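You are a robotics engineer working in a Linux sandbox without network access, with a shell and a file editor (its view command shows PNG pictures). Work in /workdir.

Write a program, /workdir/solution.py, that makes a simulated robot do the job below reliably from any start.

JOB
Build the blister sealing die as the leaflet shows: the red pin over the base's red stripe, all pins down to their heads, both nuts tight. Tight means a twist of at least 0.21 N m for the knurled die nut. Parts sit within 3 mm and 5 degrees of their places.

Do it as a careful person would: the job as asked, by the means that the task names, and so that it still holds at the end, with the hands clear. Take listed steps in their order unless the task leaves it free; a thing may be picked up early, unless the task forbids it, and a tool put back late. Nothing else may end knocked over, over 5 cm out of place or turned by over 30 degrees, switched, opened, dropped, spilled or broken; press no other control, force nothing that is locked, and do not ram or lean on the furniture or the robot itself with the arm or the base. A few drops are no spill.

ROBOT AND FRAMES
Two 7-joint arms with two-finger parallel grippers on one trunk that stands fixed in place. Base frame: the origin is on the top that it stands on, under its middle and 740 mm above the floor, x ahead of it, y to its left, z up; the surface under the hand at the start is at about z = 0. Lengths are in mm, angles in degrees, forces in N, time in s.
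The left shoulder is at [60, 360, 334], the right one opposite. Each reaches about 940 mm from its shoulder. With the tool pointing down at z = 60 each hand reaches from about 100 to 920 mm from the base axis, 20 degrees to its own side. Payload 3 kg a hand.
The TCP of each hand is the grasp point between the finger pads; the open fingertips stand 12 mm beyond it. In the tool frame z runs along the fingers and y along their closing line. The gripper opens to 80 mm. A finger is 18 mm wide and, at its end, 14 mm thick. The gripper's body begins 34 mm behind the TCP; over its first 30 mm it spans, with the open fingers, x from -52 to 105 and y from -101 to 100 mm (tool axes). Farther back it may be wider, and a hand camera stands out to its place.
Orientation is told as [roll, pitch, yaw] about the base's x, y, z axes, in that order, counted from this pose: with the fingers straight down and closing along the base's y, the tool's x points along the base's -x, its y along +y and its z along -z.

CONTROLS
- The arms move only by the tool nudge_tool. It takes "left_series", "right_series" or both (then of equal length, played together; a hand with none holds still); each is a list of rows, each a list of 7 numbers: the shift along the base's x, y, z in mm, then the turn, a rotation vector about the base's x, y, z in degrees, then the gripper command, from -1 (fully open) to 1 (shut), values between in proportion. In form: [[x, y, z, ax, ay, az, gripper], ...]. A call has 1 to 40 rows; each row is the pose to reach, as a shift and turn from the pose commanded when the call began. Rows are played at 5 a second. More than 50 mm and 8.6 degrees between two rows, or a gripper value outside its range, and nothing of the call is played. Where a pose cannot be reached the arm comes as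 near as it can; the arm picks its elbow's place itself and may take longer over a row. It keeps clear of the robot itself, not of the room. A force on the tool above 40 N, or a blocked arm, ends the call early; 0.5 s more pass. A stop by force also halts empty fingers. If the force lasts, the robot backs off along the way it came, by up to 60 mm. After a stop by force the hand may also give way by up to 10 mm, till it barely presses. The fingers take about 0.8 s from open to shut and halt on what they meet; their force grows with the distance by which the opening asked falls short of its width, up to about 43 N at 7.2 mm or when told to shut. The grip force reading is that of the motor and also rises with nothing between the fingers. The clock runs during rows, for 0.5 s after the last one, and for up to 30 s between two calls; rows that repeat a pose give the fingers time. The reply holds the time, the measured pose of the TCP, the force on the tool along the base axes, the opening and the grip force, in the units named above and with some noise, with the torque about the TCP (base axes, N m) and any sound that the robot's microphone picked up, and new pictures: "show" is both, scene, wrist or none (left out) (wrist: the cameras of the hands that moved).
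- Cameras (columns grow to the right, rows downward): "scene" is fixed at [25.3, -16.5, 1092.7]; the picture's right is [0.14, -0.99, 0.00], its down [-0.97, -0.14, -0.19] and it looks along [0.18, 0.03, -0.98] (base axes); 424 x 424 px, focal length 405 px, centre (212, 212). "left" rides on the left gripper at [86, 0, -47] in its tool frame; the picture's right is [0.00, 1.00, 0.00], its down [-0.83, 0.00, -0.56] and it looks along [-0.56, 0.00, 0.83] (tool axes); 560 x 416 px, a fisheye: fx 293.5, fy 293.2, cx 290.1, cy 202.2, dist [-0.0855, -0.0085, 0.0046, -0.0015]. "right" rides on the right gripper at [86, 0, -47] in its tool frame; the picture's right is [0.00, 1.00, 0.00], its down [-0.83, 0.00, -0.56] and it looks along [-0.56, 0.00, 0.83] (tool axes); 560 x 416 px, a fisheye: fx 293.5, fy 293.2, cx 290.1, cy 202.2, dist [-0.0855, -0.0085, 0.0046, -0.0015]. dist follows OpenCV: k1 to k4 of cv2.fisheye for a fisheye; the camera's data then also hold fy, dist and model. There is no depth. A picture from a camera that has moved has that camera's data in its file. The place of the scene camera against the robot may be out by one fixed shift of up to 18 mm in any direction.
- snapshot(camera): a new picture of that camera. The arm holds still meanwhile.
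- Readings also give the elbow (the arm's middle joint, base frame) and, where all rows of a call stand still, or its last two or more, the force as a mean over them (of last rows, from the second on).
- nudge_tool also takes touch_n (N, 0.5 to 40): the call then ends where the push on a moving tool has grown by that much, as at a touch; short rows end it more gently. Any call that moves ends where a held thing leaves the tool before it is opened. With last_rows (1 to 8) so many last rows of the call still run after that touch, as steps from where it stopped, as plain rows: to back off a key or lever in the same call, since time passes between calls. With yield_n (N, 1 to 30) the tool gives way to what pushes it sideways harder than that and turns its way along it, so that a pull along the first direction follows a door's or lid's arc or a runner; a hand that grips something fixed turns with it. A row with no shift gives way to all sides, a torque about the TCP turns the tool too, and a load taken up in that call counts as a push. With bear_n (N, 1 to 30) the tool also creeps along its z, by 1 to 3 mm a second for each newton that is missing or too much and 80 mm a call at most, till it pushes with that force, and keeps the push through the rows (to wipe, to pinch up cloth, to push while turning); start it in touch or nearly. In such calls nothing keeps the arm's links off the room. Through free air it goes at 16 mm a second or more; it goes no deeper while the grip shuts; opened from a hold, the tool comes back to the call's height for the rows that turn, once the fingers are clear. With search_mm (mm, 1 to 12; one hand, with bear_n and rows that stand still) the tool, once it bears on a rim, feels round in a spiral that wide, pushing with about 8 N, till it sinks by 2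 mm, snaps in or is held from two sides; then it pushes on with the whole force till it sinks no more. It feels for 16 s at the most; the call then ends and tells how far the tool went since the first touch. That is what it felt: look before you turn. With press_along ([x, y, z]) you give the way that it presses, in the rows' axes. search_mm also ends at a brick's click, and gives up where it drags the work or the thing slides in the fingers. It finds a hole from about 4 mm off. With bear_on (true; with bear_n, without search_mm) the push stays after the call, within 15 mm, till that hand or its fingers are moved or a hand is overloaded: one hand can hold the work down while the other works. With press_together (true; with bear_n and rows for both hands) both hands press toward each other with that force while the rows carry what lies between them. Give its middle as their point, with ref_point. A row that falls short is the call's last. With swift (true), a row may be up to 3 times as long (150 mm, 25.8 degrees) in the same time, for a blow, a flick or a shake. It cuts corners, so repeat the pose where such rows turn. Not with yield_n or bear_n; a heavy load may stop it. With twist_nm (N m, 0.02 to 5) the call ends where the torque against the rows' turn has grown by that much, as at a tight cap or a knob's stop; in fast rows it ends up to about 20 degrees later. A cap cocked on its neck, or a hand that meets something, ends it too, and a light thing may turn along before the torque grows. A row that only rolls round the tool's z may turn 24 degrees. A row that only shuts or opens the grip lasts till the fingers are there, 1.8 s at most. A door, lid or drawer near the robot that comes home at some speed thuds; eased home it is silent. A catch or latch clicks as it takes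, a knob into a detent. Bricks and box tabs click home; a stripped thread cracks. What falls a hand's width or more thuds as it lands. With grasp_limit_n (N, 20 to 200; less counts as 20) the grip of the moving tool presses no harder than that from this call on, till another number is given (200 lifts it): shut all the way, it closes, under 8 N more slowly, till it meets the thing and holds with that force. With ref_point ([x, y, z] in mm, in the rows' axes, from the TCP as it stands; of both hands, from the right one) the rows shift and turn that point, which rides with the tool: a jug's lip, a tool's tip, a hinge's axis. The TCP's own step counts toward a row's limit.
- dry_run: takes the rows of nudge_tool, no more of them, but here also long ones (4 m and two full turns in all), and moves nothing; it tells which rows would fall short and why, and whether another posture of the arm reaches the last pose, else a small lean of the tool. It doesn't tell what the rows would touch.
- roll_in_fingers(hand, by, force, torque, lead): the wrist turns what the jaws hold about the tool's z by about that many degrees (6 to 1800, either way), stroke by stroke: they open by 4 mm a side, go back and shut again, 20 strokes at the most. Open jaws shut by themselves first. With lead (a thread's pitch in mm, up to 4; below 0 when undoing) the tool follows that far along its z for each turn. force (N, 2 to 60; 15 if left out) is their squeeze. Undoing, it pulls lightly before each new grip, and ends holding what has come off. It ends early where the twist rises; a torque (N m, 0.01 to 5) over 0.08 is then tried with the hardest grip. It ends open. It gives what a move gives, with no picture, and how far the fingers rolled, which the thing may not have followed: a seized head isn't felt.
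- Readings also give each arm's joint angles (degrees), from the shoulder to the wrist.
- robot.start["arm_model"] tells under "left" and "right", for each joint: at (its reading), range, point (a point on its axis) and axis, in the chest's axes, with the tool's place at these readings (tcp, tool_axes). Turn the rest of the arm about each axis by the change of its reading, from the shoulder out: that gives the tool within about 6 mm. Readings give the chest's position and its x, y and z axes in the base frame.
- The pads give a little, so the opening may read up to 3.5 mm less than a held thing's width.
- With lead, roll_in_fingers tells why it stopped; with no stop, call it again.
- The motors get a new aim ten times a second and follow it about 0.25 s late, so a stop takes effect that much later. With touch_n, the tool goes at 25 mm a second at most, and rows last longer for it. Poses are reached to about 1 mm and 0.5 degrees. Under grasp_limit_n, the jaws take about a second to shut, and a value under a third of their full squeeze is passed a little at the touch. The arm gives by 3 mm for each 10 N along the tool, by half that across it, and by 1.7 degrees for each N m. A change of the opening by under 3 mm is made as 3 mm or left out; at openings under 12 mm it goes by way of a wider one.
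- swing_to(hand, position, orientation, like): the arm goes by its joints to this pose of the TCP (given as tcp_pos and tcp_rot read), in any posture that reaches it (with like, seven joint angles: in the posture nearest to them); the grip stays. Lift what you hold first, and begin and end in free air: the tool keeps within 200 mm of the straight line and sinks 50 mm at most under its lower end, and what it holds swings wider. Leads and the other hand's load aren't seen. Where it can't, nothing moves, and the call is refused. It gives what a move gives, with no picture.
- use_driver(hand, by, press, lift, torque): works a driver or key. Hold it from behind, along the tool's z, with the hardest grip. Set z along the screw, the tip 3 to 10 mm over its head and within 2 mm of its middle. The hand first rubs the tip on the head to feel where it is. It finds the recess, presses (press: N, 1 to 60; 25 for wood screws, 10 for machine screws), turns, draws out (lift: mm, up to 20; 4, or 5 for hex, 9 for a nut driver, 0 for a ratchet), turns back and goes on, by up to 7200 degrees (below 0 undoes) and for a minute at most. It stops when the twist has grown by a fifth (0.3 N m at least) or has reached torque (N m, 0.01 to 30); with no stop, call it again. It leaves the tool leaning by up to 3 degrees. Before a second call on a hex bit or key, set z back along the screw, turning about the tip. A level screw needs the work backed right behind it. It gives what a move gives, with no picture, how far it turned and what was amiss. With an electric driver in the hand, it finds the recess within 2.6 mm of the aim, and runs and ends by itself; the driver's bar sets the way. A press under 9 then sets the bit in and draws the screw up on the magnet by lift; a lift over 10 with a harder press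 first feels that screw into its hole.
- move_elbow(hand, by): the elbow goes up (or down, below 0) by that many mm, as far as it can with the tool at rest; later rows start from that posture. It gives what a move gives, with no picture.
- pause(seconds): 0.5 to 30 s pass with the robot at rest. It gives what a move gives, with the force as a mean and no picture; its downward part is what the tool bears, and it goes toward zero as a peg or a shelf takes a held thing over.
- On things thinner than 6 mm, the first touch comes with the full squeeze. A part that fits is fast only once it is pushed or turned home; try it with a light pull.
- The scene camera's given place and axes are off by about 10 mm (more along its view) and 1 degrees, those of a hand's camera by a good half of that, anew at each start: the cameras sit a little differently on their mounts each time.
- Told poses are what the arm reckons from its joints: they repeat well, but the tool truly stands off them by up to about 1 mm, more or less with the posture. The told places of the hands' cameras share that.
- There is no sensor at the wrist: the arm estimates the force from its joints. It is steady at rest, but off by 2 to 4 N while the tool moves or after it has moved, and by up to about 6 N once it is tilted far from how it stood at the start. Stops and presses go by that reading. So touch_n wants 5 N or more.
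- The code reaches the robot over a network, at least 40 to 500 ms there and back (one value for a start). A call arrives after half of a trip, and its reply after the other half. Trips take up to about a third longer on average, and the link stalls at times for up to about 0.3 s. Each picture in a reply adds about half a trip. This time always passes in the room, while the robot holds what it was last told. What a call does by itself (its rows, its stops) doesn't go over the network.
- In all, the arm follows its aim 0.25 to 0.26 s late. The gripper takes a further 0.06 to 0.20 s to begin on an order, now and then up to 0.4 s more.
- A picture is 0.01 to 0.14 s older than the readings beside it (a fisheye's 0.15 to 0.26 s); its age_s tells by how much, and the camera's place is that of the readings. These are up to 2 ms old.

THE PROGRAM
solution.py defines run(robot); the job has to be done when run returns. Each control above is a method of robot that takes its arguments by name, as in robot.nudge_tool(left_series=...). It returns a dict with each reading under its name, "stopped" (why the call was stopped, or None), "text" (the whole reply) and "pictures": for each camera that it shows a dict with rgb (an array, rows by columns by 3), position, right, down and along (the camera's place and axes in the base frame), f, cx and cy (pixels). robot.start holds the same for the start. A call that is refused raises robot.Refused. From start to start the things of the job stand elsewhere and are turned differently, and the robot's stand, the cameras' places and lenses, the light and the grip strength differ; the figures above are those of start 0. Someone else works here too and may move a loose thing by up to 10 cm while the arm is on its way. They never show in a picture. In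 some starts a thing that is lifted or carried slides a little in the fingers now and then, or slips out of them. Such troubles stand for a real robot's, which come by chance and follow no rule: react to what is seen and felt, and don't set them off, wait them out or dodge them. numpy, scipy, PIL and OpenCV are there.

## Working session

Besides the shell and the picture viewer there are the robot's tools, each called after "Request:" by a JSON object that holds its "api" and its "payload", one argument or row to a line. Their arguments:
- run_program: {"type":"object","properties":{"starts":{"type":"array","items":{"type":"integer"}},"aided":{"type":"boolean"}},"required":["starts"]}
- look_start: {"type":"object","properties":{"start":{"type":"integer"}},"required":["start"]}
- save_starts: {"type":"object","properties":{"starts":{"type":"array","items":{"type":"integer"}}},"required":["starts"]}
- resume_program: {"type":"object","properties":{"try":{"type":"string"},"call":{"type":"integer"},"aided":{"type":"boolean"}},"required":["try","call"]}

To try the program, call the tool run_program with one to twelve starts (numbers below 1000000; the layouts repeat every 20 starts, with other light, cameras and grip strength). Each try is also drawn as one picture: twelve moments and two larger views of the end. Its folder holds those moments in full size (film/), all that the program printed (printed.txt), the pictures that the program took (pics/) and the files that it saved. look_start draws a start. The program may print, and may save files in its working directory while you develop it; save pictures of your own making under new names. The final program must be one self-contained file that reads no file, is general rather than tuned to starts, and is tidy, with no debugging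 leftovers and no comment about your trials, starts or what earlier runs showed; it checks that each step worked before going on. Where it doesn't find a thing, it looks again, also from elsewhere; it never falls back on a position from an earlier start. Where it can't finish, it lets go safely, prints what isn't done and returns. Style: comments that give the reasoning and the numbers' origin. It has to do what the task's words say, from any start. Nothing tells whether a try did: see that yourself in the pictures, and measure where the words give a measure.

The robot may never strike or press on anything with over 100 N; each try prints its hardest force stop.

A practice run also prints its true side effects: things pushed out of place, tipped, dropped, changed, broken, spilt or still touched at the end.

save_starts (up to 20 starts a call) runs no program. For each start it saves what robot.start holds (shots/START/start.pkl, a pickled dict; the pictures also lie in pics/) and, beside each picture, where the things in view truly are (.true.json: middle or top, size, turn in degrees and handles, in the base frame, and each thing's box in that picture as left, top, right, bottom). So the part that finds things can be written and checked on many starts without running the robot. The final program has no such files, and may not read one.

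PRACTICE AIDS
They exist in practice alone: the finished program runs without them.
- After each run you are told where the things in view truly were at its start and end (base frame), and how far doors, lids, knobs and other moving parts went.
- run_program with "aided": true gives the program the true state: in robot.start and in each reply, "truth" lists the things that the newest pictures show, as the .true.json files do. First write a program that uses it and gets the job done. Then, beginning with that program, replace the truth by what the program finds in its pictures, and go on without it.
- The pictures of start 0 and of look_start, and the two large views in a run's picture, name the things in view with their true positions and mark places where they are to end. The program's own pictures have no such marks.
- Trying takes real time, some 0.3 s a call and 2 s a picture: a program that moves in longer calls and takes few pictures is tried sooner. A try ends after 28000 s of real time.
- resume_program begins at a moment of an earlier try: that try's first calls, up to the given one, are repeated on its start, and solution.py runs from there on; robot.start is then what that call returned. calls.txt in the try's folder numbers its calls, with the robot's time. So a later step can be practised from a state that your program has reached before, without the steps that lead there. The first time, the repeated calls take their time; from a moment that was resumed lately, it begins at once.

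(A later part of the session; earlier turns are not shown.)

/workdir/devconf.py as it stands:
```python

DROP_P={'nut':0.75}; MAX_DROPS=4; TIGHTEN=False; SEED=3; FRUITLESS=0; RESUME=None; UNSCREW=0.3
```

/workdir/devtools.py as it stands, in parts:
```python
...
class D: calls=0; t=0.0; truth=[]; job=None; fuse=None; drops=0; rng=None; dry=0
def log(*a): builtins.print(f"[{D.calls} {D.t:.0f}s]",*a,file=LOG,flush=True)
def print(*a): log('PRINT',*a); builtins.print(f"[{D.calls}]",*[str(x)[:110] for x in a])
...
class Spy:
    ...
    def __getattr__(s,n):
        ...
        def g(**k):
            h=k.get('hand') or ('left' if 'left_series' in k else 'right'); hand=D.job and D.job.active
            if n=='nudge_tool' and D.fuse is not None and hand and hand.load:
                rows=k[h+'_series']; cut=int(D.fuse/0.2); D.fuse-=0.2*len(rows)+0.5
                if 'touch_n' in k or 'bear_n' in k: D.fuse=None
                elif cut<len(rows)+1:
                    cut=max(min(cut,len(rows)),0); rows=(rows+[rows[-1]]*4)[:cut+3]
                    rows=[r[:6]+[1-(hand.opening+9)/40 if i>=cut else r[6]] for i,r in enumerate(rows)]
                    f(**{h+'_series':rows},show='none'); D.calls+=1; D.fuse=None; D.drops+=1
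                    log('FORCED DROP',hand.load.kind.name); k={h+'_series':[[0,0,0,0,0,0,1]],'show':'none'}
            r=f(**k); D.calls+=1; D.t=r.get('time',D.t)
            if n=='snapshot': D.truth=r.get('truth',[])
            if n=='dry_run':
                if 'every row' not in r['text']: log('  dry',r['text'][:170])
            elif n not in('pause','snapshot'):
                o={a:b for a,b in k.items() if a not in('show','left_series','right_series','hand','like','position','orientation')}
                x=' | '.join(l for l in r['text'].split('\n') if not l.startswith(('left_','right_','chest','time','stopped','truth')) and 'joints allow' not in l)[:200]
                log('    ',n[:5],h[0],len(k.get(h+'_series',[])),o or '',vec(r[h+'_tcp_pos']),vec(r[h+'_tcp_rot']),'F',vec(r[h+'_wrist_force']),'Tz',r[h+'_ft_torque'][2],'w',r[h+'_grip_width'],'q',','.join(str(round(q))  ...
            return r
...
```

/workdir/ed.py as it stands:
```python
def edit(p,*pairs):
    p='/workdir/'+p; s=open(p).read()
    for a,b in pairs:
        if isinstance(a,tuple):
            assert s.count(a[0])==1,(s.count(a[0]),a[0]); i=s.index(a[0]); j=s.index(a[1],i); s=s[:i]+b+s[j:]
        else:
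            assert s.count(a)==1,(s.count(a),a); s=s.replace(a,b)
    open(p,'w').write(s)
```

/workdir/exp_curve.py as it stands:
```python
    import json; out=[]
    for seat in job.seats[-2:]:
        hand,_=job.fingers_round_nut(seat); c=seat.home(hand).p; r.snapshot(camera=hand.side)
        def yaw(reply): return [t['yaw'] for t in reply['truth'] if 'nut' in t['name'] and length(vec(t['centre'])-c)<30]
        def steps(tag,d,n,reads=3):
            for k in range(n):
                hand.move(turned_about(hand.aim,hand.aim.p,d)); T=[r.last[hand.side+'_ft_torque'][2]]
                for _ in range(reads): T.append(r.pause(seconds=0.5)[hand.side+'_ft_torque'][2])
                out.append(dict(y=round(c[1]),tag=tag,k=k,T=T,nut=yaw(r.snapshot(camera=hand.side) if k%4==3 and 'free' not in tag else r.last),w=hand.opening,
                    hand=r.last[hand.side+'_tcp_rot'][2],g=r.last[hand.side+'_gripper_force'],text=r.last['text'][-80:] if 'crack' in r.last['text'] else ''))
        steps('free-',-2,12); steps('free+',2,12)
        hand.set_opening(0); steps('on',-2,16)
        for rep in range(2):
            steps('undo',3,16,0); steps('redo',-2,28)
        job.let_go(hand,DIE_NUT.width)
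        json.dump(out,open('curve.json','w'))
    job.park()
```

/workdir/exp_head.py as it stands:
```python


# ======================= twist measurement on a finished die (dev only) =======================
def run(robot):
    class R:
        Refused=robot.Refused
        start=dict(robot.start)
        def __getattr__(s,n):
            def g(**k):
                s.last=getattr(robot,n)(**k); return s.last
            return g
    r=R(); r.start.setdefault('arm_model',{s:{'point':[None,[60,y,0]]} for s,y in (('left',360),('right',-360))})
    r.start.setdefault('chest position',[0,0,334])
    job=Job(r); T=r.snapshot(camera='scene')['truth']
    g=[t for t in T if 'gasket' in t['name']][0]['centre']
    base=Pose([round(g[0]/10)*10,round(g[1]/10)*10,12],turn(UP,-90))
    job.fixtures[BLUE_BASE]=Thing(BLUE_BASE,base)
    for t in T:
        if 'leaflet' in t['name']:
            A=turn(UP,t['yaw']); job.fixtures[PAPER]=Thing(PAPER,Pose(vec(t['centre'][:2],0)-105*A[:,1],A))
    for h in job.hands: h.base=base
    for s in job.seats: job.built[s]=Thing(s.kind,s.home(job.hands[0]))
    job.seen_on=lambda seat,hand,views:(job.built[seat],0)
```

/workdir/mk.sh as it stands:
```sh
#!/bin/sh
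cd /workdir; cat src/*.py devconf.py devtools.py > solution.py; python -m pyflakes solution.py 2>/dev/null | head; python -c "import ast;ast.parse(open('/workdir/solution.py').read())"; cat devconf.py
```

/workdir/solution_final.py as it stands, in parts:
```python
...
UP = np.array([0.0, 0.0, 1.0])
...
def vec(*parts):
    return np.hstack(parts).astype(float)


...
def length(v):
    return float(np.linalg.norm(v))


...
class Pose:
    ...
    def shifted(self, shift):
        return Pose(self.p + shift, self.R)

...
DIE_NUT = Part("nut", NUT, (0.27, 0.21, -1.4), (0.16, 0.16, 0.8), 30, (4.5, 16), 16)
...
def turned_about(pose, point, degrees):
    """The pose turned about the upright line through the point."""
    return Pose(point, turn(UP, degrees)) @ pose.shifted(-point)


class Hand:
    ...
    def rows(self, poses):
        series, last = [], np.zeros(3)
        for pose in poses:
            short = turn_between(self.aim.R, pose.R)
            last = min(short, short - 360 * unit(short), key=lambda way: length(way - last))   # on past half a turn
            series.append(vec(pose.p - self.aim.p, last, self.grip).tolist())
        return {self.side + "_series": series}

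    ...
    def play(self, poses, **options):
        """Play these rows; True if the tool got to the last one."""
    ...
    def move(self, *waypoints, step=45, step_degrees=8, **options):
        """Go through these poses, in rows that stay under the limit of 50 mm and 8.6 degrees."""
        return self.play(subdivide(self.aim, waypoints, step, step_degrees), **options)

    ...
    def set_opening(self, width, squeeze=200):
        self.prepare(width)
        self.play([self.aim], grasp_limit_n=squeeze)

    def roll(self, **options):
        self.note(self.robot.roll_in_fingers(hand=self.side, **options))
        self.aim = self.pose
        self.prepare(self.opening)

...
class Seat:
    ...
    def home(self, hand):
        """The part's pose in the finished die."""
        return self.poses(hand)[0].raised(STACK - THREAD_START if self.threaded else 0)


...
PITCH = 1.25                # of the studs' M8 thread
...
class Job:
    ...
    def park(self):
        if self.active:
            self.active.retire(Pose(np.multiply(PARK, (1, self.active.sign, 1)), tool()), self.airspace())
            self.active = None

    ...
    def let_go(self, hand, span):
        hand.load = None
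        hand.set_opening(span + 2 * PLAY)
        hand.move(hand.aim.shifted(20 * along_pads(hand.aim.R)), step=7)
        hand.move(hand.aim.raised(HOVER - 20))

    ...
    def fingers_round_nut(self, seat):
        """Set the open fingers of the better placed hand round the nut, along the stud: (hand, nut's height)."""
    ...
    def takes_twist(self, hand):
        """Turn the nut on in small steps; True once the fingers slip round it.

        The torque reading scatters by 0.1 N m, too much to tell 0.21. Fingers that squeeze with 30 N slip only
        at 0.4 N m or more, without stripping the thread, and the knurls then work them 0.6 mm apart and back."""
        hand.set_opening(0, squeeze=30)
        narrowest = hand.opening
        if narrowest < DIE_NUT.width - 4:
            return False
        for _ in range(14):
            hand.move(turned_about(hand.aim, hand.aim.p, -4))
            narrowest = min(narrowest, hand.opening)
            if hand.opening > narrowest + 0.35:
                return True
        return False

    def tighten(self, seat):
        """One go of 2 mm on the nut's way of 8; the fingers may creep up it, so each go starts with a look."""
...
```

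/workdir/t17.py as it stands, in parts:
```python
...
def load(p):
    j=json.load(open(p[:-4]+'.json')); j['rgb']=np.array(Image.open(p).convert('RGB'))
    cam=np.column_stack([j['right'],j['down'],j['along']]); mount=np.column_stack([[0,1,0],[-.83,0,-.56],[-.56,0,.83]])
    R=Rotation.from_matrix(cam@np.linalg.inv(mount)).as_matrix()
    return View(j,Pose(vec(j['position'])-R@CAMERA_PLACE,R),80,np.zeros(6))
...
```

Request:
{"api": "resume_program", "payload": {
  "try": "031_start107",
  "call": 556,
  "aided": true
}}

```text
start 107: the program crashed; ended at 1233 s after 125 calls; force stops 0; side effects: die nut is still touched; picture: runs/033_start107/film.png
truly, at the start (base frame, mm): brown cavity plate middle [280.0, 255.0, 21.0], turned -90.0 degrees; orange sealing gasket middle [280.0, -415.0, 19.0], turned -90.0 degrees; brass guide pin middle [361.0, 64.0, 18.0], turned -33.0 degrees; brass guide pin middle [470.0, 275.0, 18.0], turned 118.0 degrees; brass guide pin middle [430.0, 352.0, 18.0], turned 32.0 degrees; red stop pin middle [449.0, -44.0, 18.0], turned 48.0 degrees; die spacer middle [436.0, -161.0, 18.0], turned -100.0 degrees; die spacer middle [428.0, -210.0, 18.0], turned -100.0 degrees; knurled die nut middle [420.0, -259.0, 12.0], turned -100.0 degrees; knurled die nut middle [411.0, -314.0, 12.0], turned -100.0 degrees; leaflet middle [602.0, -78.0, 133.0], turned -89.0 degrees; die parts tray middle [423.0, -240.0, 6.0], turned -100.0 degrees
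truly, at the end (base frame, mm): brown cavity plate middle [301.0, -81.0, 45.0], turned -90.0 degrees; orange sealing gasket middle [300.0, -81.0, 53.0], turned -90.0 degrees; brass guide pin middle [345.0, -121.0, 55.0], turned -32.0 degrees; brass guide pin middle [344.0, -41.0, 55.0], turned 108.0 degrees; brass guide pin middle [256.0, -81.0, 55.0], turned -35.0 degrees; red stop pin middle [300.0, -153.0, 55.0], turned -11.0 degrees; die spacer middle [300.0, 38.0, 26.0], turned -131.0 degrees; knurled die nut middle [300.0, -198.0, 63.0], turned -89.0 degrees; knurled die nut middle [300.0, 38.0, 63.0], turned -62.0 degrees; die parts tray middle [423.0, -240.0, 6.0], turned -100.0 degrees; leaflet middle [602.0, -78.0, 133.0], turned -89.0 degrees
Traceback (most recent call last):
  File "solution.py", line 2032, in run
    hand.set_opening(0); steps('on',-2,16)
                         ~~~~~^^^^^^^^^^^^
  File "solution.py", line 2030, in steps
    hand=r.last[hand.side+'_tcp_rot'][2],g=r.last[hand.side+'_gripper_force'],text=r.last['text'][-80:] if 'crack' in r.last['text'] else ''))
         ~~~~~~^^^^^^^^^^^^^^^^^^^^^^
KeyError: 'right_tcp_rot'
```

```bash
cd /workdir && python - <<'EOF'
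from ed import edit
edit('exp_curve.py',("""                out.append(dict(y=round(c[1]),tag=tag,k=k,T=T,nut=yaw(r.snapshot(camera=hand.side) if k%4==3 and 'free' not in tag else r.last),w=hand.opening,
                    hand=r.last[hand.side+'_tcp_rot'][2],g=r.last[hand.side+'_gripper_force'],text=r.last['text'][-80:] if 'crack' in r.last['text'] else ''))
""","""                last=r.last
                out.append(dict(y=round(c[1]),tag=tag,k=k,T=T,nut=yaw(last),snap=yaw(r.snapshot(camera=hand.side)) if k%2 and 'free' not in tag else None,w=hand.opening,
                    hand=last[hand.side+'_tcp_rot'][2],g=last[hand.side+'_gripper_force'],text=last['text'][-80:] if 'crack' in last['text'] else ''))
"""),("for t in reply['truth']","for t in reply.get('truth') or []"))
EOF
cat solution_final.py exp_head.py exp_curve.py > solution.py && python -c "import ast;ast.parse(open('solution.py').read())"
```

```text
(no output)
```

Request:
{"api": "resume_program", "payload": {
  "try": "031_start107",
  "call": 556,
  "aided": true
}}

```text
start 107: the program ran to its end; ended at 2045 s after 973 calls; force stops 0; side effects: none; picture: runs/034_start107/film.png
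truly, at the start (base frame, mm): brown cavity plate middle [280.0, 255.0, 21.0], turned -90.0 degrees; orange sealing gasket middle [280.0, -415.0, 19.0], turned -90.0 degrees; brass guide pin middle [361.0, 64.0, 18.0], turned -33.0 degrees; brass guide pin middle [470.0, 275.0, 18.0], turned 118.0 degrees; brass guide pin middle [430.0, 352.0, 18.0], turned 32.0 degrees; red stop pin middle [449.0, -44.0, 18.0], turned 48.0 degrees; die spacer middle [436.0, -161.0, 18.0], turned -100.0 degrees; die spacer middle [428.0, -210.0, 18.0], turned -100.0 degrees; knurled die nut middle [420.0, -259.0, 12.0], turned -100.0 degrees; knurled die nut middle [411.0, -314.0, 12.0], turned -100.0 degrees; leaflet middle [602.0, -78.0, 133.0], turned -89.0 degrees; die parts tray middle [423.0, -240.0, 6.0], turned -100.0 degrees
truly, at the end (base frame, mm): brown cavity plate middle [301.0, -81.0, 45.0], turned -90.0 degrees; orange sealing gasket middle [300.0, -81.0, 53.0], turned -90.0 degrees; brass guide pin middle [345.0, -121.0, 55.0], turned -32.0 degrees; brass guide pin middle [344.0, -41.0, 55.0], turned 108.0 degrees; brass guide pin middle [256.0, -81.0, 55.0], turned -35.0 degrees; red stop pin middle [300.0, -153.0, 55.0], turned -11.0 degrees; die spacer middle [300.0, -199.0, 26.0], turned -91.0 degrees; knurled die nut middle [300.0, -198.0, 63.0], turned -90.0 degrees; knurled die nut middle [300.0, 38.0, 63.0], turned -62.0 degrees
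```

```bash
cd /workdir && cp solution_final.py solution.py && cat > t20.py <<'EOF'
import json,sys,numpy as np,itertools
O=json.load(open(f'runs/{sys.argv[1]}/curve.json'))
for (y,tag),G in itertools.groupby(O,key=lambda o:(o['y'],o['tag'])):
    G=list(G); T=np.array([o['T'] for o in G])
    print(f"y={y} {tag}: mean {T.mean():+.2f} within-step sd {T.std(1,ddof=1).mean() if T.shape[1]>1 else 0:.3f} between {T.mean(1).std():.3f} g {G[-1]['g']}",[o['text'] for o in G if o['text']][:1])
    if 'free' not in tag:
        print('   T  ',' '.join(f"{t*100:4.0f}" for t in T.mean(1)))
        print('   nut',' '.join(f"{(o['snap'] or o['nut'] or [999])[0]:4.0f}" for o in G))
        print('   w  ',' '.join(f"{o['w']:4.1f}" for o in G))
EOF
python t20.py 034_start107
```

```text
y=38 free-: mean +0.14 within-step sd 0.011 between 0.060 g 0.0 []
y=38 free+: mean +0.10 within-step sd 0.008 between 0.082 g 0.0 []
y=38 on: mean +0.19 within-step sd 0.092 between 0.159 g 25.5 []
   T     30    2    1    9    8    6   -8   19   35   46   39   42    5   26   25   20
   nut  -62  -62  -62  -62  -62  -61  -61  -61  -62  -62  -63  -63  -63  -63  -63  -63
   w   29.5 29.5 29.2 29.2 29.2 28.8 28.8 28.8 28.8 28.8 29.2 29.2 29.2 29.5 29.5 29.5
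y=38 undo: mean +0.02 within-step sd 0.000 between 0.131 g 26.0 []
   T     -4   12    2   14   -3   -7  -30  -19  -12   17   10    6    7    5   18   12
   nut  -63  -63  -63  -63  -63  -62  -59  -56  -53  -50  -47  -44  -41  -38  -35  -32
   w   29.5 29.2 29.2 28.8 28.8 28.8 28.8 28.8 28.8 28.8 28.8 28.8 28.8 28.8 28.8 28.8
y=38 redo: mean +0.17 within-step sd 0.070 between 0.090 g 26.2 []
   T      8   10   17    8   11   12    1   21   13   12   15   21   25   24   29   44   20   33   28   12   19   20    6   14   16   20   12   10
   nut  -34  -36  -38  -40  -42  -44  -46  -47  -49  -51  -52  -54  -56  -57  -59  -61  -62  -62  -63  -63  -63  -63  -63  -63  -63  -63  -63  -63
   w   28.8 28.8 28.8 28.8 28.8 28.8 28.8 28.8 28.8 28.8 28.8 28.8 28.8 28.8 28.8 28.8 28.8 28.8 29.2 29.2 29.2 29.5 29.5 29.5 29.5 29.5 29.2 29.2
y=38 undo: mean -0.02 within-step sd 0.000 between 0.087 g 26.1 []
   T      2    7    2   -5   -2    2   18   -3  -21  -14   -6  -11    0    0    6   -2
   nut  -63  -63  -63  -63  -63  -63  -63  -62  -61  -58  -55  -52  -49  -46  -43  -40
   w   29.2 29.5 29.5 29.5 29.2 29.2 28.8 28.8 28.8 28.8 28.8 28.8 28.8 28.8 28.8 28.8
y=38 redo: mean +0.19 within-step sd 0.094 between 0.111 g 25.1 []
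   T      1   27   18   19   15    5   12   22    4   26   22    8   21   29   18   36    5    7   40   35   21   10   13   10    7   21   32   41
   nut  -42  -44  -45  -47  -49  -51  -53  -54  -56  -57  -59  -61  -62  -62  -62  -63  -63  -63  -63  -63  -63  -63  -63  -63  -63  -62  -62  -63
   w   28.8 28.8 28.8 28.8 28.8 28.8 28.8 28.8 28.8 28.8 28.8 28.8 28.8 28.8 29.2 29.2 29.2 29.5 29.5 29.5 29.5 29.5 29.2 29.2 29.2 28.8 28.8 28.8
y=-198 free-: mean +0.07 within-step sd 0.004 between 0.098 g 0.0 []
y=-198 free+: mean +0.06 within-step sd 0.005 between 0.087 g 0.1 []
y=-198 on: mean +0.12 within-step sd 0.109 between 0.116 g 25.8 []
   T      2    2   15   18   28   28   22   26   22   12   -8   -1    6   16   -7    7
   nut  -89  -89  -89  -89  -89  -90  -90  -90  -90  -90  -90  -90  -90  -90  -90  -90
   w   29.2 28.8 28.8 28.8 28.8 28.8 29.2 29.2 29.2 29.5 29.5 29.5 29.5 29.5 29.2 29.2
y=-198 undo: mean -0.08 within-step sd 0.000 between 0.152 g 26.5 []
   T    -19   -9  -10   -3   -8    5   12  -36  -36  -29    7    5  -14    3   -2   12
   nut  -90  -90  -90  -90  -90  -90  -90  -90  -89  -86  -83  -79  -76  -73  -70  -67
   w   29.2 29.5 29.5 29.5 29.2 29.2 28.8 28.8 28.8 28.8 28.8 28.8 28.8 28.8 28.8 28.8
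y=-198 redo: mean +0.22 within-step sd 0.097 between 0.159 g 26.1 []
   T      7   11    6   11   -9    4    7   14   37   29   39   40   45   46   41   37   42   28   18   25   23   30   11    3   -4    3   28   32
   nut  -69  -71  -73  -74  -76  -78  -80  -81  -83  -84  -86  -88  -88  -89  -89  -89  -89  -89  -89  -89  -89  -89  -89  -89  -89  -89  -89  -90
   w   28.8 28.8 28.8 28.8 28.8 28.8 28.8 28.8 28.8 28.8 28.8 28.8 28.8 29.2 29.2 29.2 29.5 29.5 29.5 29.5 29.5 29.5 29.2 29.2 28.8 28.8 28.8 28.8
y=-198 undo: mean -0.02 within-step sd 0.000 between 0.092 g 26.4 []
   T     -9  -19  -17  -11  -10   -9    1    1   11    9    4   13   -3   -1    4   -1
   nut  -89  -88  -85  -82  -78  -75  -72  -69  -66  -63  -60  -57  -54  -51  -48  -45
   w   28.8 28.8 28.8 28.8 28.8 28.8 28.8 28.8 28.8 28.8 28.8 28.8 28.8 28.8 28.8 28.8
y=-198 redo: mean +0.10 within-step sd 0.048 between 0.124 g 26.2 []
   T     -5    4    4   -3    6   -2    8    2   -1   -2   -1   -6    5    4   10    8    9   17    7   17   22   37   34   37   22   28   15   18
   nut  -47  -49  -50  -52  -54  -56  -58  -60  -62  -64  -66  -68  -70  -72  -74  -76  -78  -79  -81  -83  -84  -86  -88  -89  -89  -90  -90  -90
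   w   28.8 28.8 28.8 28.8 28.8 28.8 28.8 28.8 28.8 28.8 28.8 28.8 28.8 28.8 28.8 28.8 28.8 28.8 28.8 28.8 28.8 28.8 28.8 28.8 28.8 29.2 29.2 29.2
```

```bash
cd /workdir
cat > t21.py <<'EOF'
import json,numpy as np
O=json.load(open('runs/034_start107/curve.json')); rows=[]
for y,end in ((38,-62),(-198,-89)):
    G=[o for o in O if o['y']==y]
    zero=np.mean([np.mean(o['T']) for o in G if 'free' in o['tag']])
    for a,b in zip(G,G[1:]):
        if b['tag']=='redo' and a['tag']=='redo' and b['nut'][0]<a['nut'][0] and b['w']<29: rows.append((b['nut'][0]-end,*(np.array(b['T'])-zero)))
R=np.array(rows)
for lo,hi in ((20,50),(14,20),(10,14),(7,10),(4,7),(2,4),(-2,2)):
    S=R[(R[:,0]>=lo)&(R[:,0]<hi)]; print(f'{lo}..{hi} deg before the end: n={len(S)} by reading',S[:,1:].mean(0).round(2),'all %.2f +- %.2f'%(S[:,1:].mean(),S[:,1:].mean(1).std()/len(S)**.5))
EOF
python t21.py
cat > exp_ways.py <<'EOF'
    for seat in job.seats[-2:]:
        hand,_=job.fingers_round_nut(seat); c=seat.home(hand).p; first=r.snapshot(camera=hand.side); home=hand.aim
        def yaw(reply): return [t['yaw'] for t in reply.get('truth') or [] if 'nut' in t['name'] and length(vec(t['centre'])-c)<30]
        def tell(tag):
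            t=r.last['text']; print(round(c[1]),tag,yaw(r.last),'w',hand.opening,'g',r.last[hand.side+'_gripper_force'],'Tz',r.last[hand.side+'_ft_torque'][2],hand.stopped[:70],'CRACK' if 'crack' in t else '')
        def stroke(tag,total,step,**k):
            hand.set_opening(42); hand.move(turned_about(home,home.p,total/2).shifted(k.pop('shift',0*UP))); hand.set_opening(0)
            a=hand.aim; hand.play([turned_about(a,a.p,-d) for d in np.arange(step,total+.1,step)],**k); tell(tag)
        print('first',yaw(first))
        stroke('8/row 48',48,8); stroke('8/row 96',96,8); stroke('lower 3',48,8,shift=-3*UP)
        stroke('16/row 96',96,16); stroke('23/row 92',92,23); stroke('23/row 92',92,23)
        hand.set_opening(42); hand.move(home); hand.roll(by=120,force=60,torque=1,lead=PITCH); tell('roll 60 N')
        job.let_go(hand,DIE_NUT.width)
    job.park()
EOF
cat solution_final.py exp_head.py exp_ways.py > solution.py && python -c "import ast;ast.parse(open('solution.py').read())"
```

```text
20..50 deg before the end: n=15 by reading [-0.04 -0.05 -0.05 -0.05] all -0.05 +- 0.01
14..20 deg before the end: n=12 by reading [0.05 0.01 0.02 0.02] all 0.03 +- 0.02
10..14 deg before the end: n=10 by reading [ 0.05 -0.02 -0.02 -0.02] all -0.00 +- 0.02
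7..10 deg before the end: n=6 by reading [ 0.11  0.07 -0.05  0.04] all 0.04 +- 0.02
4..7 deg before the end: n=8 by reading [0.24 0.13 0.09 0.08] all 0.14 +- 0.04
2..4 deg before the end: n=4 by reading [0.34 0.22 0.21 0.13] all 0.22 +- 0.05
-2..2 deg before the end: n=8 by reading [0.35 0.2  0.13 0.14] all 0.21 +- 0.05
```

Request:
{"api": "resume_program", "payload": {
  "try": "031_start107",
  "call": 556,
  "aided": true
}}

```text
start 107: the program ran to its end; ended at 1277 s after 89 calls; force stops 0; side effects: none; picture: runs/035_start107/film.png
truly, at the start (base frame, mm): brown cavity plate middle [280.0, 255.0, 21.0], turned -90.0 degrees; orange sealing gasket middle [280.0, -415.0, 19.0], turned -90.0 degrees; brass guide pin middle [361.0, 64.0, 18.0], turned -33.0 degrees; brass guide pin middle [470.0, 275.0, 18.0], turned 118.0 degrees; brass guide pin middle [430.0, 352.0, 18.0], turned 32.0 degrees; red stop pin middle [449.0, -44.0, 18.0], turned 48.0 degrees; die spacer middle [436.0, -161.0, 18.0], turned -100.0 degrees; die spacer middle [428.0, -210.0, 18.0], turned -100.0 degrees; knurled die nut middle [420.0, -259.0, 12.0], turned -100.0 degrees; knurled die nut middle [411.0, -314.0, 12.0], turned -100.0 degrees; leaflet middle [602.0, -78.0, 133.0], turned -89.0 degrees; die parts tray middle [423.0, -240.0, 6.0], turned -100.0 degrees
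truly, at the end (base frame, mm): brown cavity plate middle [301.0, -81.0, 45.0], turned -90.0 degrees; orange sealing gasket middle [300.0, -81.0, 52.0], turned -90.0 degrees; brass guide pin middle [345.0, -121.0, 55.0], turned -32.0 degrees; brass guide pin middle [344.0, -41.0, 55.0], turned 108.0 degrees; brass guide pin middle [256.0, -81.0, 55.0], turned -35.0 degrees; red stop pin middle [300.0, -153.0, 55.0], turned -11.0 degrees; die spacer middle [300.0, -199.0, 26.0], turned -91.0 degrees; knurled die nut middle [300.0, -198.0, 63.0], turned -96.0 degrees; knurled die nut middle [300.0, 38.0, 63.0], turned -67.0 degrees
first [-62.0]
38 8/row 48 [-62.0] w 29.2 g 25.8 Tz 0.35  
38 8/row 96 [-62.0] w 28.8 g 26.1 Tz 0.44  
38 lower 3 [-62.0] w 29.2 g 25.6 Tz -0.05  
38 16/row 96 [-64.0] w 28.8 g 25.9 Tz 0.42  
38 23/row 92 [-66.0] w 28.8 g 25.7 Tz 0.09  
38 23/row 92 [-67.0] w 29.2 g 26.2 Tz 0.03  
38 roll 60 N [-67.0] w 45.4 g 0.1 Tz 0.23  
first [-89.0]
-198 8/row 48 [-91.0] w 29.5 g 25.8 Tz 0.22  
-198 8/row 96 [-91.0] w 29.2 g 26.0 Tz 0.2  
-198 lower 3 [-91.0] w 29.5 g 25.4 Tz 0.37  
-198 16/row 96 [-92.0] w 29.2 g 25.9 Tz 0.42  
-198 23/row 92 [-95.0] w 28.8 g 26.1 Tz 0.33  
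-198 23/row 92 [-96.0] w 28.8 g 26.1 Tz 0.59  
-198 roll 60 N [-96.0] w 45.4 g 0.1 Tz 0.03
```

```bash
cd /workdir && python - <<'EOF'
from ed import edit
edit('src/70_job.py',('''        """Turn the nut on in small steps; True once the fingers slip round it.

        The torque reading scatters by 0.1 N m, too much to tell 0.21. Fingers that squeeze with 30 N slip only
        at 0.4 N m or more, without stripping the thread, and the knurls then work them 0.6 mm apart and back."""
''','''        """Turn the nut on in small steps, and home once the fingers slip round it; False if they don't.

        The torque reading scatters by 0.1 N m, too much to tell 0.21, so the grip serves as a torque limiter:
        at 25 to 30 N it slips from about 0.3 N m, and the knurls then work the fingers 0.6 mm apart and back."""
'''),('''            if hand.opening > narrowest + 0.35:
                return True
''','''            if hand.opening > narrowest + 0.35:
                # A brisk stroke over two knurls wedges the fingers harder, for about 0.1 N m more.
                hand.move(turned_about(hand.aim, hand.aim.p, -45), step_degrees=23, swift=True)
                return True
'''))
edit('devtools.py',("""            if n=='snapshot': D.truth=r.get('truth',[])
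""","""            if n=='snapshot': D.truth=r.get('truth',[])
            if n=='nudge_tool' and 'takes_twist' in [s.name for s in traceback.extract_stack()]:
                log('TWIST',[t['yaw'] for t in r.get('truth') or [] if 'nut' in t['name'] and length((vec(t['centre'])-r[h+'_tcp_pos'])[:2])<30],r[h+'_ft_torque'][2],r[h+'_grip_width'],r[h+'_gripper_force'],'swift' in k,'crack' in r['text'])
"""))
EOF
echo "DROP_P={}; MAX_DROPS=4; TIGHTEN=True; SEED=3; FRUITLESS=0; RESUME=None; UNSCREW=0" > devconf.py
./mk.sh; awk 'length>120{print FILENAME": "FNR}' src/*.py
```

```text
DROP_P={}; MAX_DROPS=4; TIGHTEN=True; SEED=3; FRUITLESS=0; RESUME=None; UNSCREW=0
```

Request:
{"api": "run_program", "payload": {
  "starts": [70,71,72,73,74,75,76,77,78,79],
  "aided": true
}}

```text
start 70: the program ran to its end; ended at 1395 s after 690 calls; force stops 0; side effects: none; picture: runs/036_start70/film.png
truly, at the start (base frame, mm): brown cavity plate middle [230.0, 205.0, 21.0], turned -90.0 degrees; orange sealing gasket middle [230.0, -465.0, 19.0], turned -90.0 degrees; brass guide pin middle [423.0, -36.0, 18.0], turned -83.0 degrees; brass guide pin middle [356.0, -141.0, 18.0], turned 26.0 degrees; brass guide pin middle [174.0, -4.0, 18.0], turned -129.0 degrees; red stop pin middle [122.0, -70.0, 18.0], turned 117.0 degrees; die spacer middle [380.0, -315.0, 18.0], turned -100.0 degrees; die spacer middle [371.0, -364.0, 18.0], turned -100.0 degrees; knurled die nut middle [362.0, -413.0, 12.0], turned -100.0 degrees; knurled die nut middle [352.0, -468.0, 12.0], turned -100.0 degrees; leaflet middle [544.0, -133.0, 133.0], turned -90.0 degrees; die parts tray middle [365.0, -394.0, 6.0], turned -100.0 degrees
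truly, at the end (base frame, mm): brown cavity plate middle [250.0, -130.0, 45.0], turned -90.0 degrees; orange sealing gasket middle [250.0, -130.0, 53.0], turned -90.0 degrees; brass guide pin middle [294.0, -170.0, 55.0], turned 172.0 degrees; brass guide pin middle [294.0, -90.0, 55.0], turned 26.0 degrees; brass guide pin middle [206.0, -130.0, 55.0], turned -64.0 degrees; red stop pin middle [250.0, -202.0, 55.0], turned 162.0 degrees; die spacer middle [250.0, -248.0, 26.0], turned -87.0 degrees; knurled die nut middle [250.0, -12.0, 63.0], turned 59.0 degrees; knurled die nut middle [250.0, -248.0, 63.0], turned 9.0 degrees; die parts tray middle [365.0, -394.0, 6.0], turned -100.0 degrees
[113] the spacer is not where it was seen
[690] The die is built and both nuts are tight.

start 71: the program ran to its end; ended at 1220 s after 651 calls; force stops 0; side effects: none; picture: runs/036_start71/film.png
truly, at the start (base frame, mm): brown cavity plate middle [280.0, 205.0, 21.0], turned -90.0 degrees; orange sealing gasket middle [280.0, -465.0, 19.0], turned -90.0 degrees; brass guide pin middle [582.0, 127.0, 18.0], turned 82.0 degrees; red stop pin middle [408.0, -177.0, 18.0], turned 126.0 degrees; die spacer middle [394.0, -320.0, 18.0], turned -86.0 degrees; die spacer middle [397.0, -370.0, 18.0], turned -86.0 degrees; knurled die nut middle [400.0, -420.0, 12.0], turned -86.0 degrees; knurled die nut middle [404.0, -475.0, 12.0], turned -86.0 degrees; leaflet middle [598.0, -134.0, 133.0], turned -88.0 degrees; die parts tray middle [399.0, -400.0, 6.0], turned -86.0 degrees
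truly, at the end (base frame, mm): brown cavity plate middle [300.0, -130.0, 45.0], turned -90.0 degrees; orange sealing gasket middle [300.0, -129.0, 53.0], turned -90.0 degrees; brass guide pin middle [256.0, -129.0, 55.0], turned 37.0 degrees; brass guide pin middle [344.0, -169.0, 55.0], turned -2.0 degrees; brass guide pin middle [344.0, -90.0, 55.0], turned -16.0 degrees; red stop pin middle [300.0, -201.0, 55.0], turned 65.0 degrees; die spacer middle [300.0, -248.0, 26.0], turned -118.0 degrees; knurled die nut middle [300.0, -12.0, 63.0], turned 79.0 degrees; knurled die nut middle [300.0, -248.0, 63.0], turned -84.0 degrees; die parts tray middle [399.0, -400.0, 6.0], turned -86.0 degrees
[328] the nut is not where it was seen
[651] The die is built and both nuts are tight.

start 72: the program ran to its end; ended at 1329 s after 624 calls; force stops 1, the hardest at 40 N; side effects: none; picture: runs/036_start72/film.png
truly, at the start (base frame, mm): brown cavity plate middle [230.0, 205.0, 21.0], turned -90.0 degrees; orange sealing gasket middle [230.0, -465.0, 19.0], turned -90.0 degrees; brass guide pin middle [313.0, -58.0, 16.0], turned 13.0 degrees; brass guide pin middle [502.0, 119.0, 18.0], turned -78.0 degrees; brass guide pin middle [406.0, -24.0, 18.0], turned -177.0 degrees; red stop pin middle [464.0, 144.0, 18.0], turned -153.0 degrees; die spacer middle [383.0, -220.0, 18.0], turned -93.0 degrees; die spacer middle [380.0, -270.0, 18.0], turned -93.0 degrees; knurled die nut middle [378.0, -319.0, 12.0], turned -93.0 degrees; knurled die nut middle [375.0, -374.0, 12.0], turned -93.0 degrees; leaflet middle [565.0, -182.0, 133.0], turned -91.0 degrees; die parts tray middle [379.0, -300.0, 6.0], turned -93.0 degrees
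truly, at the end (base frame, mm): brown cavity plate middle [250.0, -129.0, 45.0], turned -90.0 degrees; orange sealing gasket middle [249.0, -129.0, 52.0], turned -90.0 degrees; brass guide pin middle [206.0, -129.0, 55.0], turned 67.0 degrees; brass guide pin middle [293.0, -170.0, 55.0], turned -108.0 degrees; brass guide pin middle [293.0, -90.0, 55.0], turned 107.0 degrees; red stop pin middle [249.0, -201.0, 55.0], turned 162.0 degrees; die spacer middle [249.0, -248.0, 26.0], turned -92.0 degrees; knurled die nut middle [250.0, -248.0, 63.0], turned 30.0 degrees; knurled die nut middle [250.0, -12.0, 63.0], turned 56.0 degrees
[624] The die is built and both nuts are tight.

start 73: the program ran to its end; ended at 1372 s after 596 calls; force stops 0; side effects: none; picture: runs/036_start73/film.png
truly, at the start (base frame, mm): brown cavity plate middle [230.0, 205.0, 21.0], turned -90.0 degrees; orange sealing gasket middle [230.0, -465.0, 19.0], turned -90.0 degrees; brass guide pin middle [161.0, -44.0, 18.0], turned 82.0 degrees; brass guide pin middle [409.0, 89.0, 18.0], turned -36.0 degrees; brass guide pin middle [392.0, -206.0, 18.0], turned 141.0 degrees; red stop pin middle [314.0, 73.0, 18.0], turned -118.0 degrees; die spacer middle [362.0, -336.0, 18.0], turned -94.0 degrees; die spacer middle [359.0, -386.0, 18.0], turned -94.0 degrees; knurled die nut middle [355.0, -435.0, 12.0], turned -94.0 degrees; knurled die nut middle [351.0, -490.0, 12.0], turned -94.0 degrees; die parts tray middle [357.0, -415.0, 6.0], turned -94.0 degrees; leaflet middle [530.0, -152.0, 133.0], turned -87.0 degrees
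truly, at the end (base frame, mm): brown cavity plate middle [249.0, -129.0, 45.0], turned -90.0 degrees; orange sealing gasket middle [249.0, -129.0, 53.0], turned -90.0 degrees; brass guide pin middle [205.0, -129.0, 55.0], turned 126.0 degrees; brass guide pin middle [293.0, -170.0, 55.0], turned -82.0 degrees; brass guide pin middle [294.0, -90.0, 55.0], turned 50.0 degrees; red stop pin middle [249.0, -201.0, 55.0], turned -89.0 degrees; die spacer middle [250.0, -248.0, 26.0], turned -154.0 degrees; knurled die nut middle [250.0, -12.0, 63.0], turned 61.0 degrees; knurled die nut middle [250.0, -248.0, 63.0], turned -36.0 degrees; die parts tray middle [357.0, -415.0, 6.0], turned -94.0 degrees
[596] The die is built and both nuts are tight.

start 74: the program ran to its end; ended at 1275 s after 599 calls; force stops 0; side effects: none; picture: runs/036_start74/film.png
truly, at the start (base frame, mm): brown cavity plate middle [280.0, 205.0, 21.0], turned -90.0 degrees; orange sealing gasket middle [280.0, -465.0, 19.0], turned -90.0 degrees; brass guide pin middle [237.0, 35.0, 18.0], turned -6.0 degrees; brass guide pin middle [478.0, -97.0, 18.0], turned 8.0 degrees; brass guide pin middle [492.0, 200.0, 18.0], turned 136.0 degrees; red stop pin middle [425.0, -67.0, 18.0], turned 72.0 degrees; die spacer middle [422.0, -334.0, 18.0], turned -87.0 degrees; die spacer middle [425.0, -384.0, 18.0], turned -87.0 degrees; knurled die nut middle [428.0, -434.0, 12.0], turned -87.0 degrees; knurled die nut middle [431.0, -489.0, 12.0], turned -87.0 degrees; leaflet middle [603.0, -173.0, 133.0], turned -91.0 degrees; die parts tray middle [427.0, -414.0, 6.0], turned -87.0 degrees
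truly, at the end (base frame, mm): brown cavity plate middle [300.0, -130.0, 45.0], turned -90.0 degrees; orange sealing gasket middle [300.0, -130.0, 53.0], turned -90.0 degrees; brass guide pin middle [344.0, -90.0, 55.0], turned -20.0 degrees; brass guide pin middle [344.0, -170.0, 55.0], turned 52.0 degrees; brass guide pin middle [256.0, -130.0, 55.0], turned 76.0 degrees; red stop pin middle [300.0, -202.0, 55.0], turned 71.0 degrees; die spacer middle [300.0, -249.0, 26.0], turned -116.0 degrees; knurled die nut middle [300.0, -12.0, 63.0], turned 94.0 degrees; knurled die nut middle [300.0, -248.0, 63.0], turned -11.0 degrees; die parts tray middle [427.0, -414.0, 6.0], turned -87.0 degrees
[599] The die is built and both nuts are tight.

start 75: the program ran to its end; ended at 1559 s after 772 calls; force stops 0; side effects: none; picture: runs/036_start75/film.png
truly, at the start (base frame, mm): brown cavity plate middle [230.0, 205.0, 21.0], turned -90.0 degrees; orange sealing gasket middle [230.0, -465.0, 19.0], turned -90.0 degrees; brass guide pin middle [453.0, 145.0, 18.0], turned -132.0 degrees; brass guide pin middle [298.0, 26.0, 18.0], turned -134.0 degrees; brass guide pin middle [28.0, 146.0, 18.0], turned 140.0 degrees; red stop pin middle [420.0, 51.0, 18.0], turned -11.0 degrees; die spacer middle [386.0, -346.0, 18.0], turned -90.0 degrees; die spacer middle [386.0, -396.0, 18.0], turned -90.0 degrees; knurled die nut middle [386.0, -446.0, 12.0], turned -90.0 degrees; knurled die nut middle [386.0, -501.0, 12.0], turned -90.0 degrees; leaflet middle [566.0, -93.0, 133.0], turned -90.0 degrees; die parts tray middle [386.0, -426.0, 6.0], turned -90.0 degrees
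truly, at the end (base frame, mm): brown cavity plate middle [249.0, -130.0, 45.0], turned -90.0 degrees; orange sealing gasket middle [249.0, -130.0, 53.0], turned -90.0 degrees; brass guide pin middle [293.0, -170.0, 55.0], turned -162.0 degrees; brass guide pin middle [205.0, -130.0, 55.0], turned -142.0 degrees; brass guide pin middle [293.0, -90.0, 55.0], turned 105.0 degrees; red stop pin middle [249.0, -202.0, 55.0], turned -105.0 degrees; die spacer middle [250.0, -247.0, 26.0], turned -138.0 degrees; knurled die nut middle [250.0, -12.0, 63.0], turned 52.0 degrees; knurled die nut middle [250.0, -248.0, 63.0], turned 171.0 degrees; die parts tray middle [386.0, -426.0, 6.0], turned -90.0 degrees
[412] the nut slipped out of the fingers
[772] The die is built and both nuts are tight.

start 76: the program ran to its end; ended at 1307 s after 577 calls; force stops 0; side effects: none; picture: runs/036_start76/film.png
truly, at the start (base frame, mm): brown cavity plate middle [280.0, 305.0, 21.0], turned -90.0 degrees; orange sealing gasket middle [280.0, -365.0, 19.0], turned -90.0 degrees; brass guide pin middle [240.0, 114.0, 18.0], turned -122.0 degrees; brass guide pin middle [393.0, -3.0, 18.0], turned -154.0 degrees; brass guide pin middle [449.0, 172.0, 18.0], turned 114.0 degrees; red stop pin middle [378.0, 361.0, 18.0], turned 19.0 degrees; die spacer middle [430.0, -206.0, 18.0], turned -100.0 degrees; die spacer middle [422.0, -255.0, 18.0], turned -100.0 degrees; knurled die nut middle [414.0, -305.0, 12.0], turned -100.0 degrees; knurled die nut middle [405.0, -359.0, 12.0], turned -100.0 degrees; leaflet middle [599.0, -30.0, 133.0], turned -90.0 degrees; die parts tray middle [417.0, -285.0, 6.0], turned -100.0 degrees
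truly, at the end (base frame, mm): brown cavity plate middle [300.0, -30.0, 45.0], turned -90.0 degrees; orange sealing gasket middle [300.0, -29.0, 53.0], turned -90.0 degrees; brass guide pin middle [256.0, -30.0, 55.0], turned 149.0 degrees; brass guide pin middle [344.0, -70.0, 55.0], turned -112.0 degrees; brass guide pin middle [344.0, 10.0, 55.0], turned 38.0 degrees; red stop pin middle [300.0, -102.0, 55.0], turned -45.0 degrees; die spacer middle [300.0, -148.0, 26.0], turned -102.0 degrees; knurled die nut middle [300.0, -148.0, 63.0], turned -85.0 degrees; knurled die nut middle [300.0, 88.0, 63.0], turned -55.0 degrees
[577] The die is built and both nuts are tight.

start 77: the program ran to its end; ended at 1382 s after 748 calls; force stops 0; side effects: none; picture: runs/036_start77/film.png
truly, at the start (base frame, mm): brown cavity plate middle [280.0, 355.0, 21.0], turned -90.0 degrees; orange sealing gasket middle [280.0, -315.0, 19.0], turned -90.0 degrees; brass guide pin middle [235.0, 94.0, 18.0], turned 14.0 degrees; brass guide pin middle [404.0, -43.0, 18.0], turned 151.0 degrees; brass guide pin middle [363.0, 232.0, 18.0], turned -98.0 degrees; red stop pin middle [141.0, 17.0, 18.0], turned -105.0 degrees; die spacer middle [410.0, -160.0, 18.0], turned -79.0 degrees; die spacer middle [419.0, -209.0, 18.0], turned -79.0 degrees; knurled die nut middle [429.0, -259.0, 12.0], turned -79.0 degrees; knurled die nut middle [439.0, -313.0, 12.0], turned -79.0 degrees; leaflet middle [606.0, 4.0, 133.0], turned -89.0 degrees; die parts tray middle [425.0, -239.0, 6.0], turned -79.0 degrees
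truly, at the end (base frame, mm): brown cavity plate middle [300.0, 20.0, 45.0], turned -90.0 degrees; orange sealing gasket middle [300.0, 21.0, 53.0], turned -90.0 degrees; brass guide pin middle [344.0, -19.0, 55.0], turned -93.0 degrees; brass guide pin middle [344.0, 60.0, 55.0], turned 122.0 degrees; brass guide pin middle [256.0, 20.0, 55.0], turned -173.0 degrees; red stop pin middle [299.0, -51.0, 55.0], turned -91.0 degrees; die spacer middle [301.0, -98.0, 26.0], turned -79.0 degrees; knurled die nut middle [300.0, -98.0, 63.0], turned 32.0 degrees; knurled die nut middle [300.0, 138.0, 63.0], turned 57.0 degrees
[156] the cavity plate slipped out of the fingers
[273] the gasket slipped out of the fingers
[748] The die is built and both nuts are tight.

start 78: the program ran to its end; ended at 1310 s after 684 calls; force stops 0; side effects: none; picture: runs/036_start78/film.png
truly, at the start (base frame, mm): brown cavity plate middle [280.0, 205.0, 21.0], turned -90.0 degrees; orange sealing gasket middle [280.0, -465.0, 19.0], turned -90.0 degrees; brass guide pin middle [383.0, 59.0, 18.0], turned -19.0 degrees; brass guide pin middle [436.0, -152.0, 18.0], turned 8.0 degrees; brass guide pin middle [369.0, 23.0, 18.0], turned 60.0 degrees; red stop pin middle [377.0, -124.0, 18.0], turned 1.0 degrees; die spacer middle [413.0, -319.0, 18.0], turned -87.0 degrees; die spacer middle [416.0, -369.0, 18.0], turned -87.0 degrees; knurled die nut middle [418.0, -419.0, 12.0], turned -87.0 degrees; knurled die nut middle [420.0, -474.0, 12.0], turned -87.0 degrees; die parts tray middle [417.0, -399.0, 6.0], turned -87.0 degrees; leaflet middle [604.0, -87.0, 133.0], turned -94.0 degrees
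truly, at the end (base frame, mm): brown cavity plate middle [300.0, -129.0, 45.0], turned -90.0 degrees; orange sealing gasket middle [299.0, -129.0, 52.0], turned -90.0 degrees; brass guide pin middle [344.0, -169.0, 55.0], turned -136.0 degrees; brass guide pin middle [255.0, -129.0, 55.0], turned 38.0 degrees; brass guide pin middle [344.0, -89.0, 55.0], turned 101.0 degrees; red stop pin middle [299.0, -201.0, 55.0], turned 75.0 degrees; die spacer middle [300.0, -248.0, 26.0], turned -118.0 degrees; knurled die nut middle [300.0, -12.0, 63.0], turned 80.0 degrees; knurled die nut middle [300.0, -248.0, 63.0], turned 71.0 degrees; die parts tray middle [417.0, -399.0, 6.0], turned -87.0 degrees
[379] the nut slipped out of the fingers
[684] The die is built and both nuts are tight.

start 79: the program ran to its end; ended at 1173 s after 593 calls; force stops 0; side effects: none; picture: runs/036_start79/film.png
truly, at the start (base frame, mm): brown cavity plate middle [280.0, 255.0, 21.0], turned -90.0 degrees; orange sealing gasket middle [280.0, -415.0, 19.0], turned -90.0 degrees; brass guide pin middle [372.0, 237.0, 18.0], turned 15.0 degrees; brass guide pin middle [78.0, 59.0, 18.0], turned 115.0 degrees; brass guide pin middle [235.0, -196.0, 18.0], turned -149.0 degrees; red stop pin middle [388.0, -47.0, 18.0], turned 42.0 degrees; die spacer middle [394.0, -263.0, 18.0], turned -86.0 degrees; die spacer middle [398.0, -313.0, 18.0], turned -86.0 degrees; knurled die nut middle [402.0, -363.0, 12.0], turned -86.0 degrees; knurled die nut middle [406.0, -417.0, 12.0], turned -86.0 degrees; leaflet middle [550.0, 37.0, 133.0], turned -86.0 degrees; die parts tray middle [400.0, -343.0, 6.0], turned -86.0 degrees
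truly, at the end (base frame, mm): brown cavity plate middle [300.0, -79.0, 45.0], turned -90.0 degrees; orange sealing gasket middle [300.0, -79.0, 52.0], turned -90.0 degrees; brass guide pin middle [257.0, -80.0, 55.0], turned -92.0 degrees; brass guide pin middle [345.0, -40.0, 55.0], turned -170.0 degrees; brass guide pin middle [344.0, -120.0, 55.0], turned -135.0 degrees; red stop pin middle [300.0, -151.0, 55.0], turned -63.0 degrees; die spacer middle [300.0, -198.0, 26.0], turned -100.0 degrees; knurled die nut middle [300.0, 38.0, 63.0], turned 127.0 degrees; knurled die nut middle [300.0, -198.0, 63.0], turned 64.0 degrees
[593] The die is built and both nuts are tight.
```

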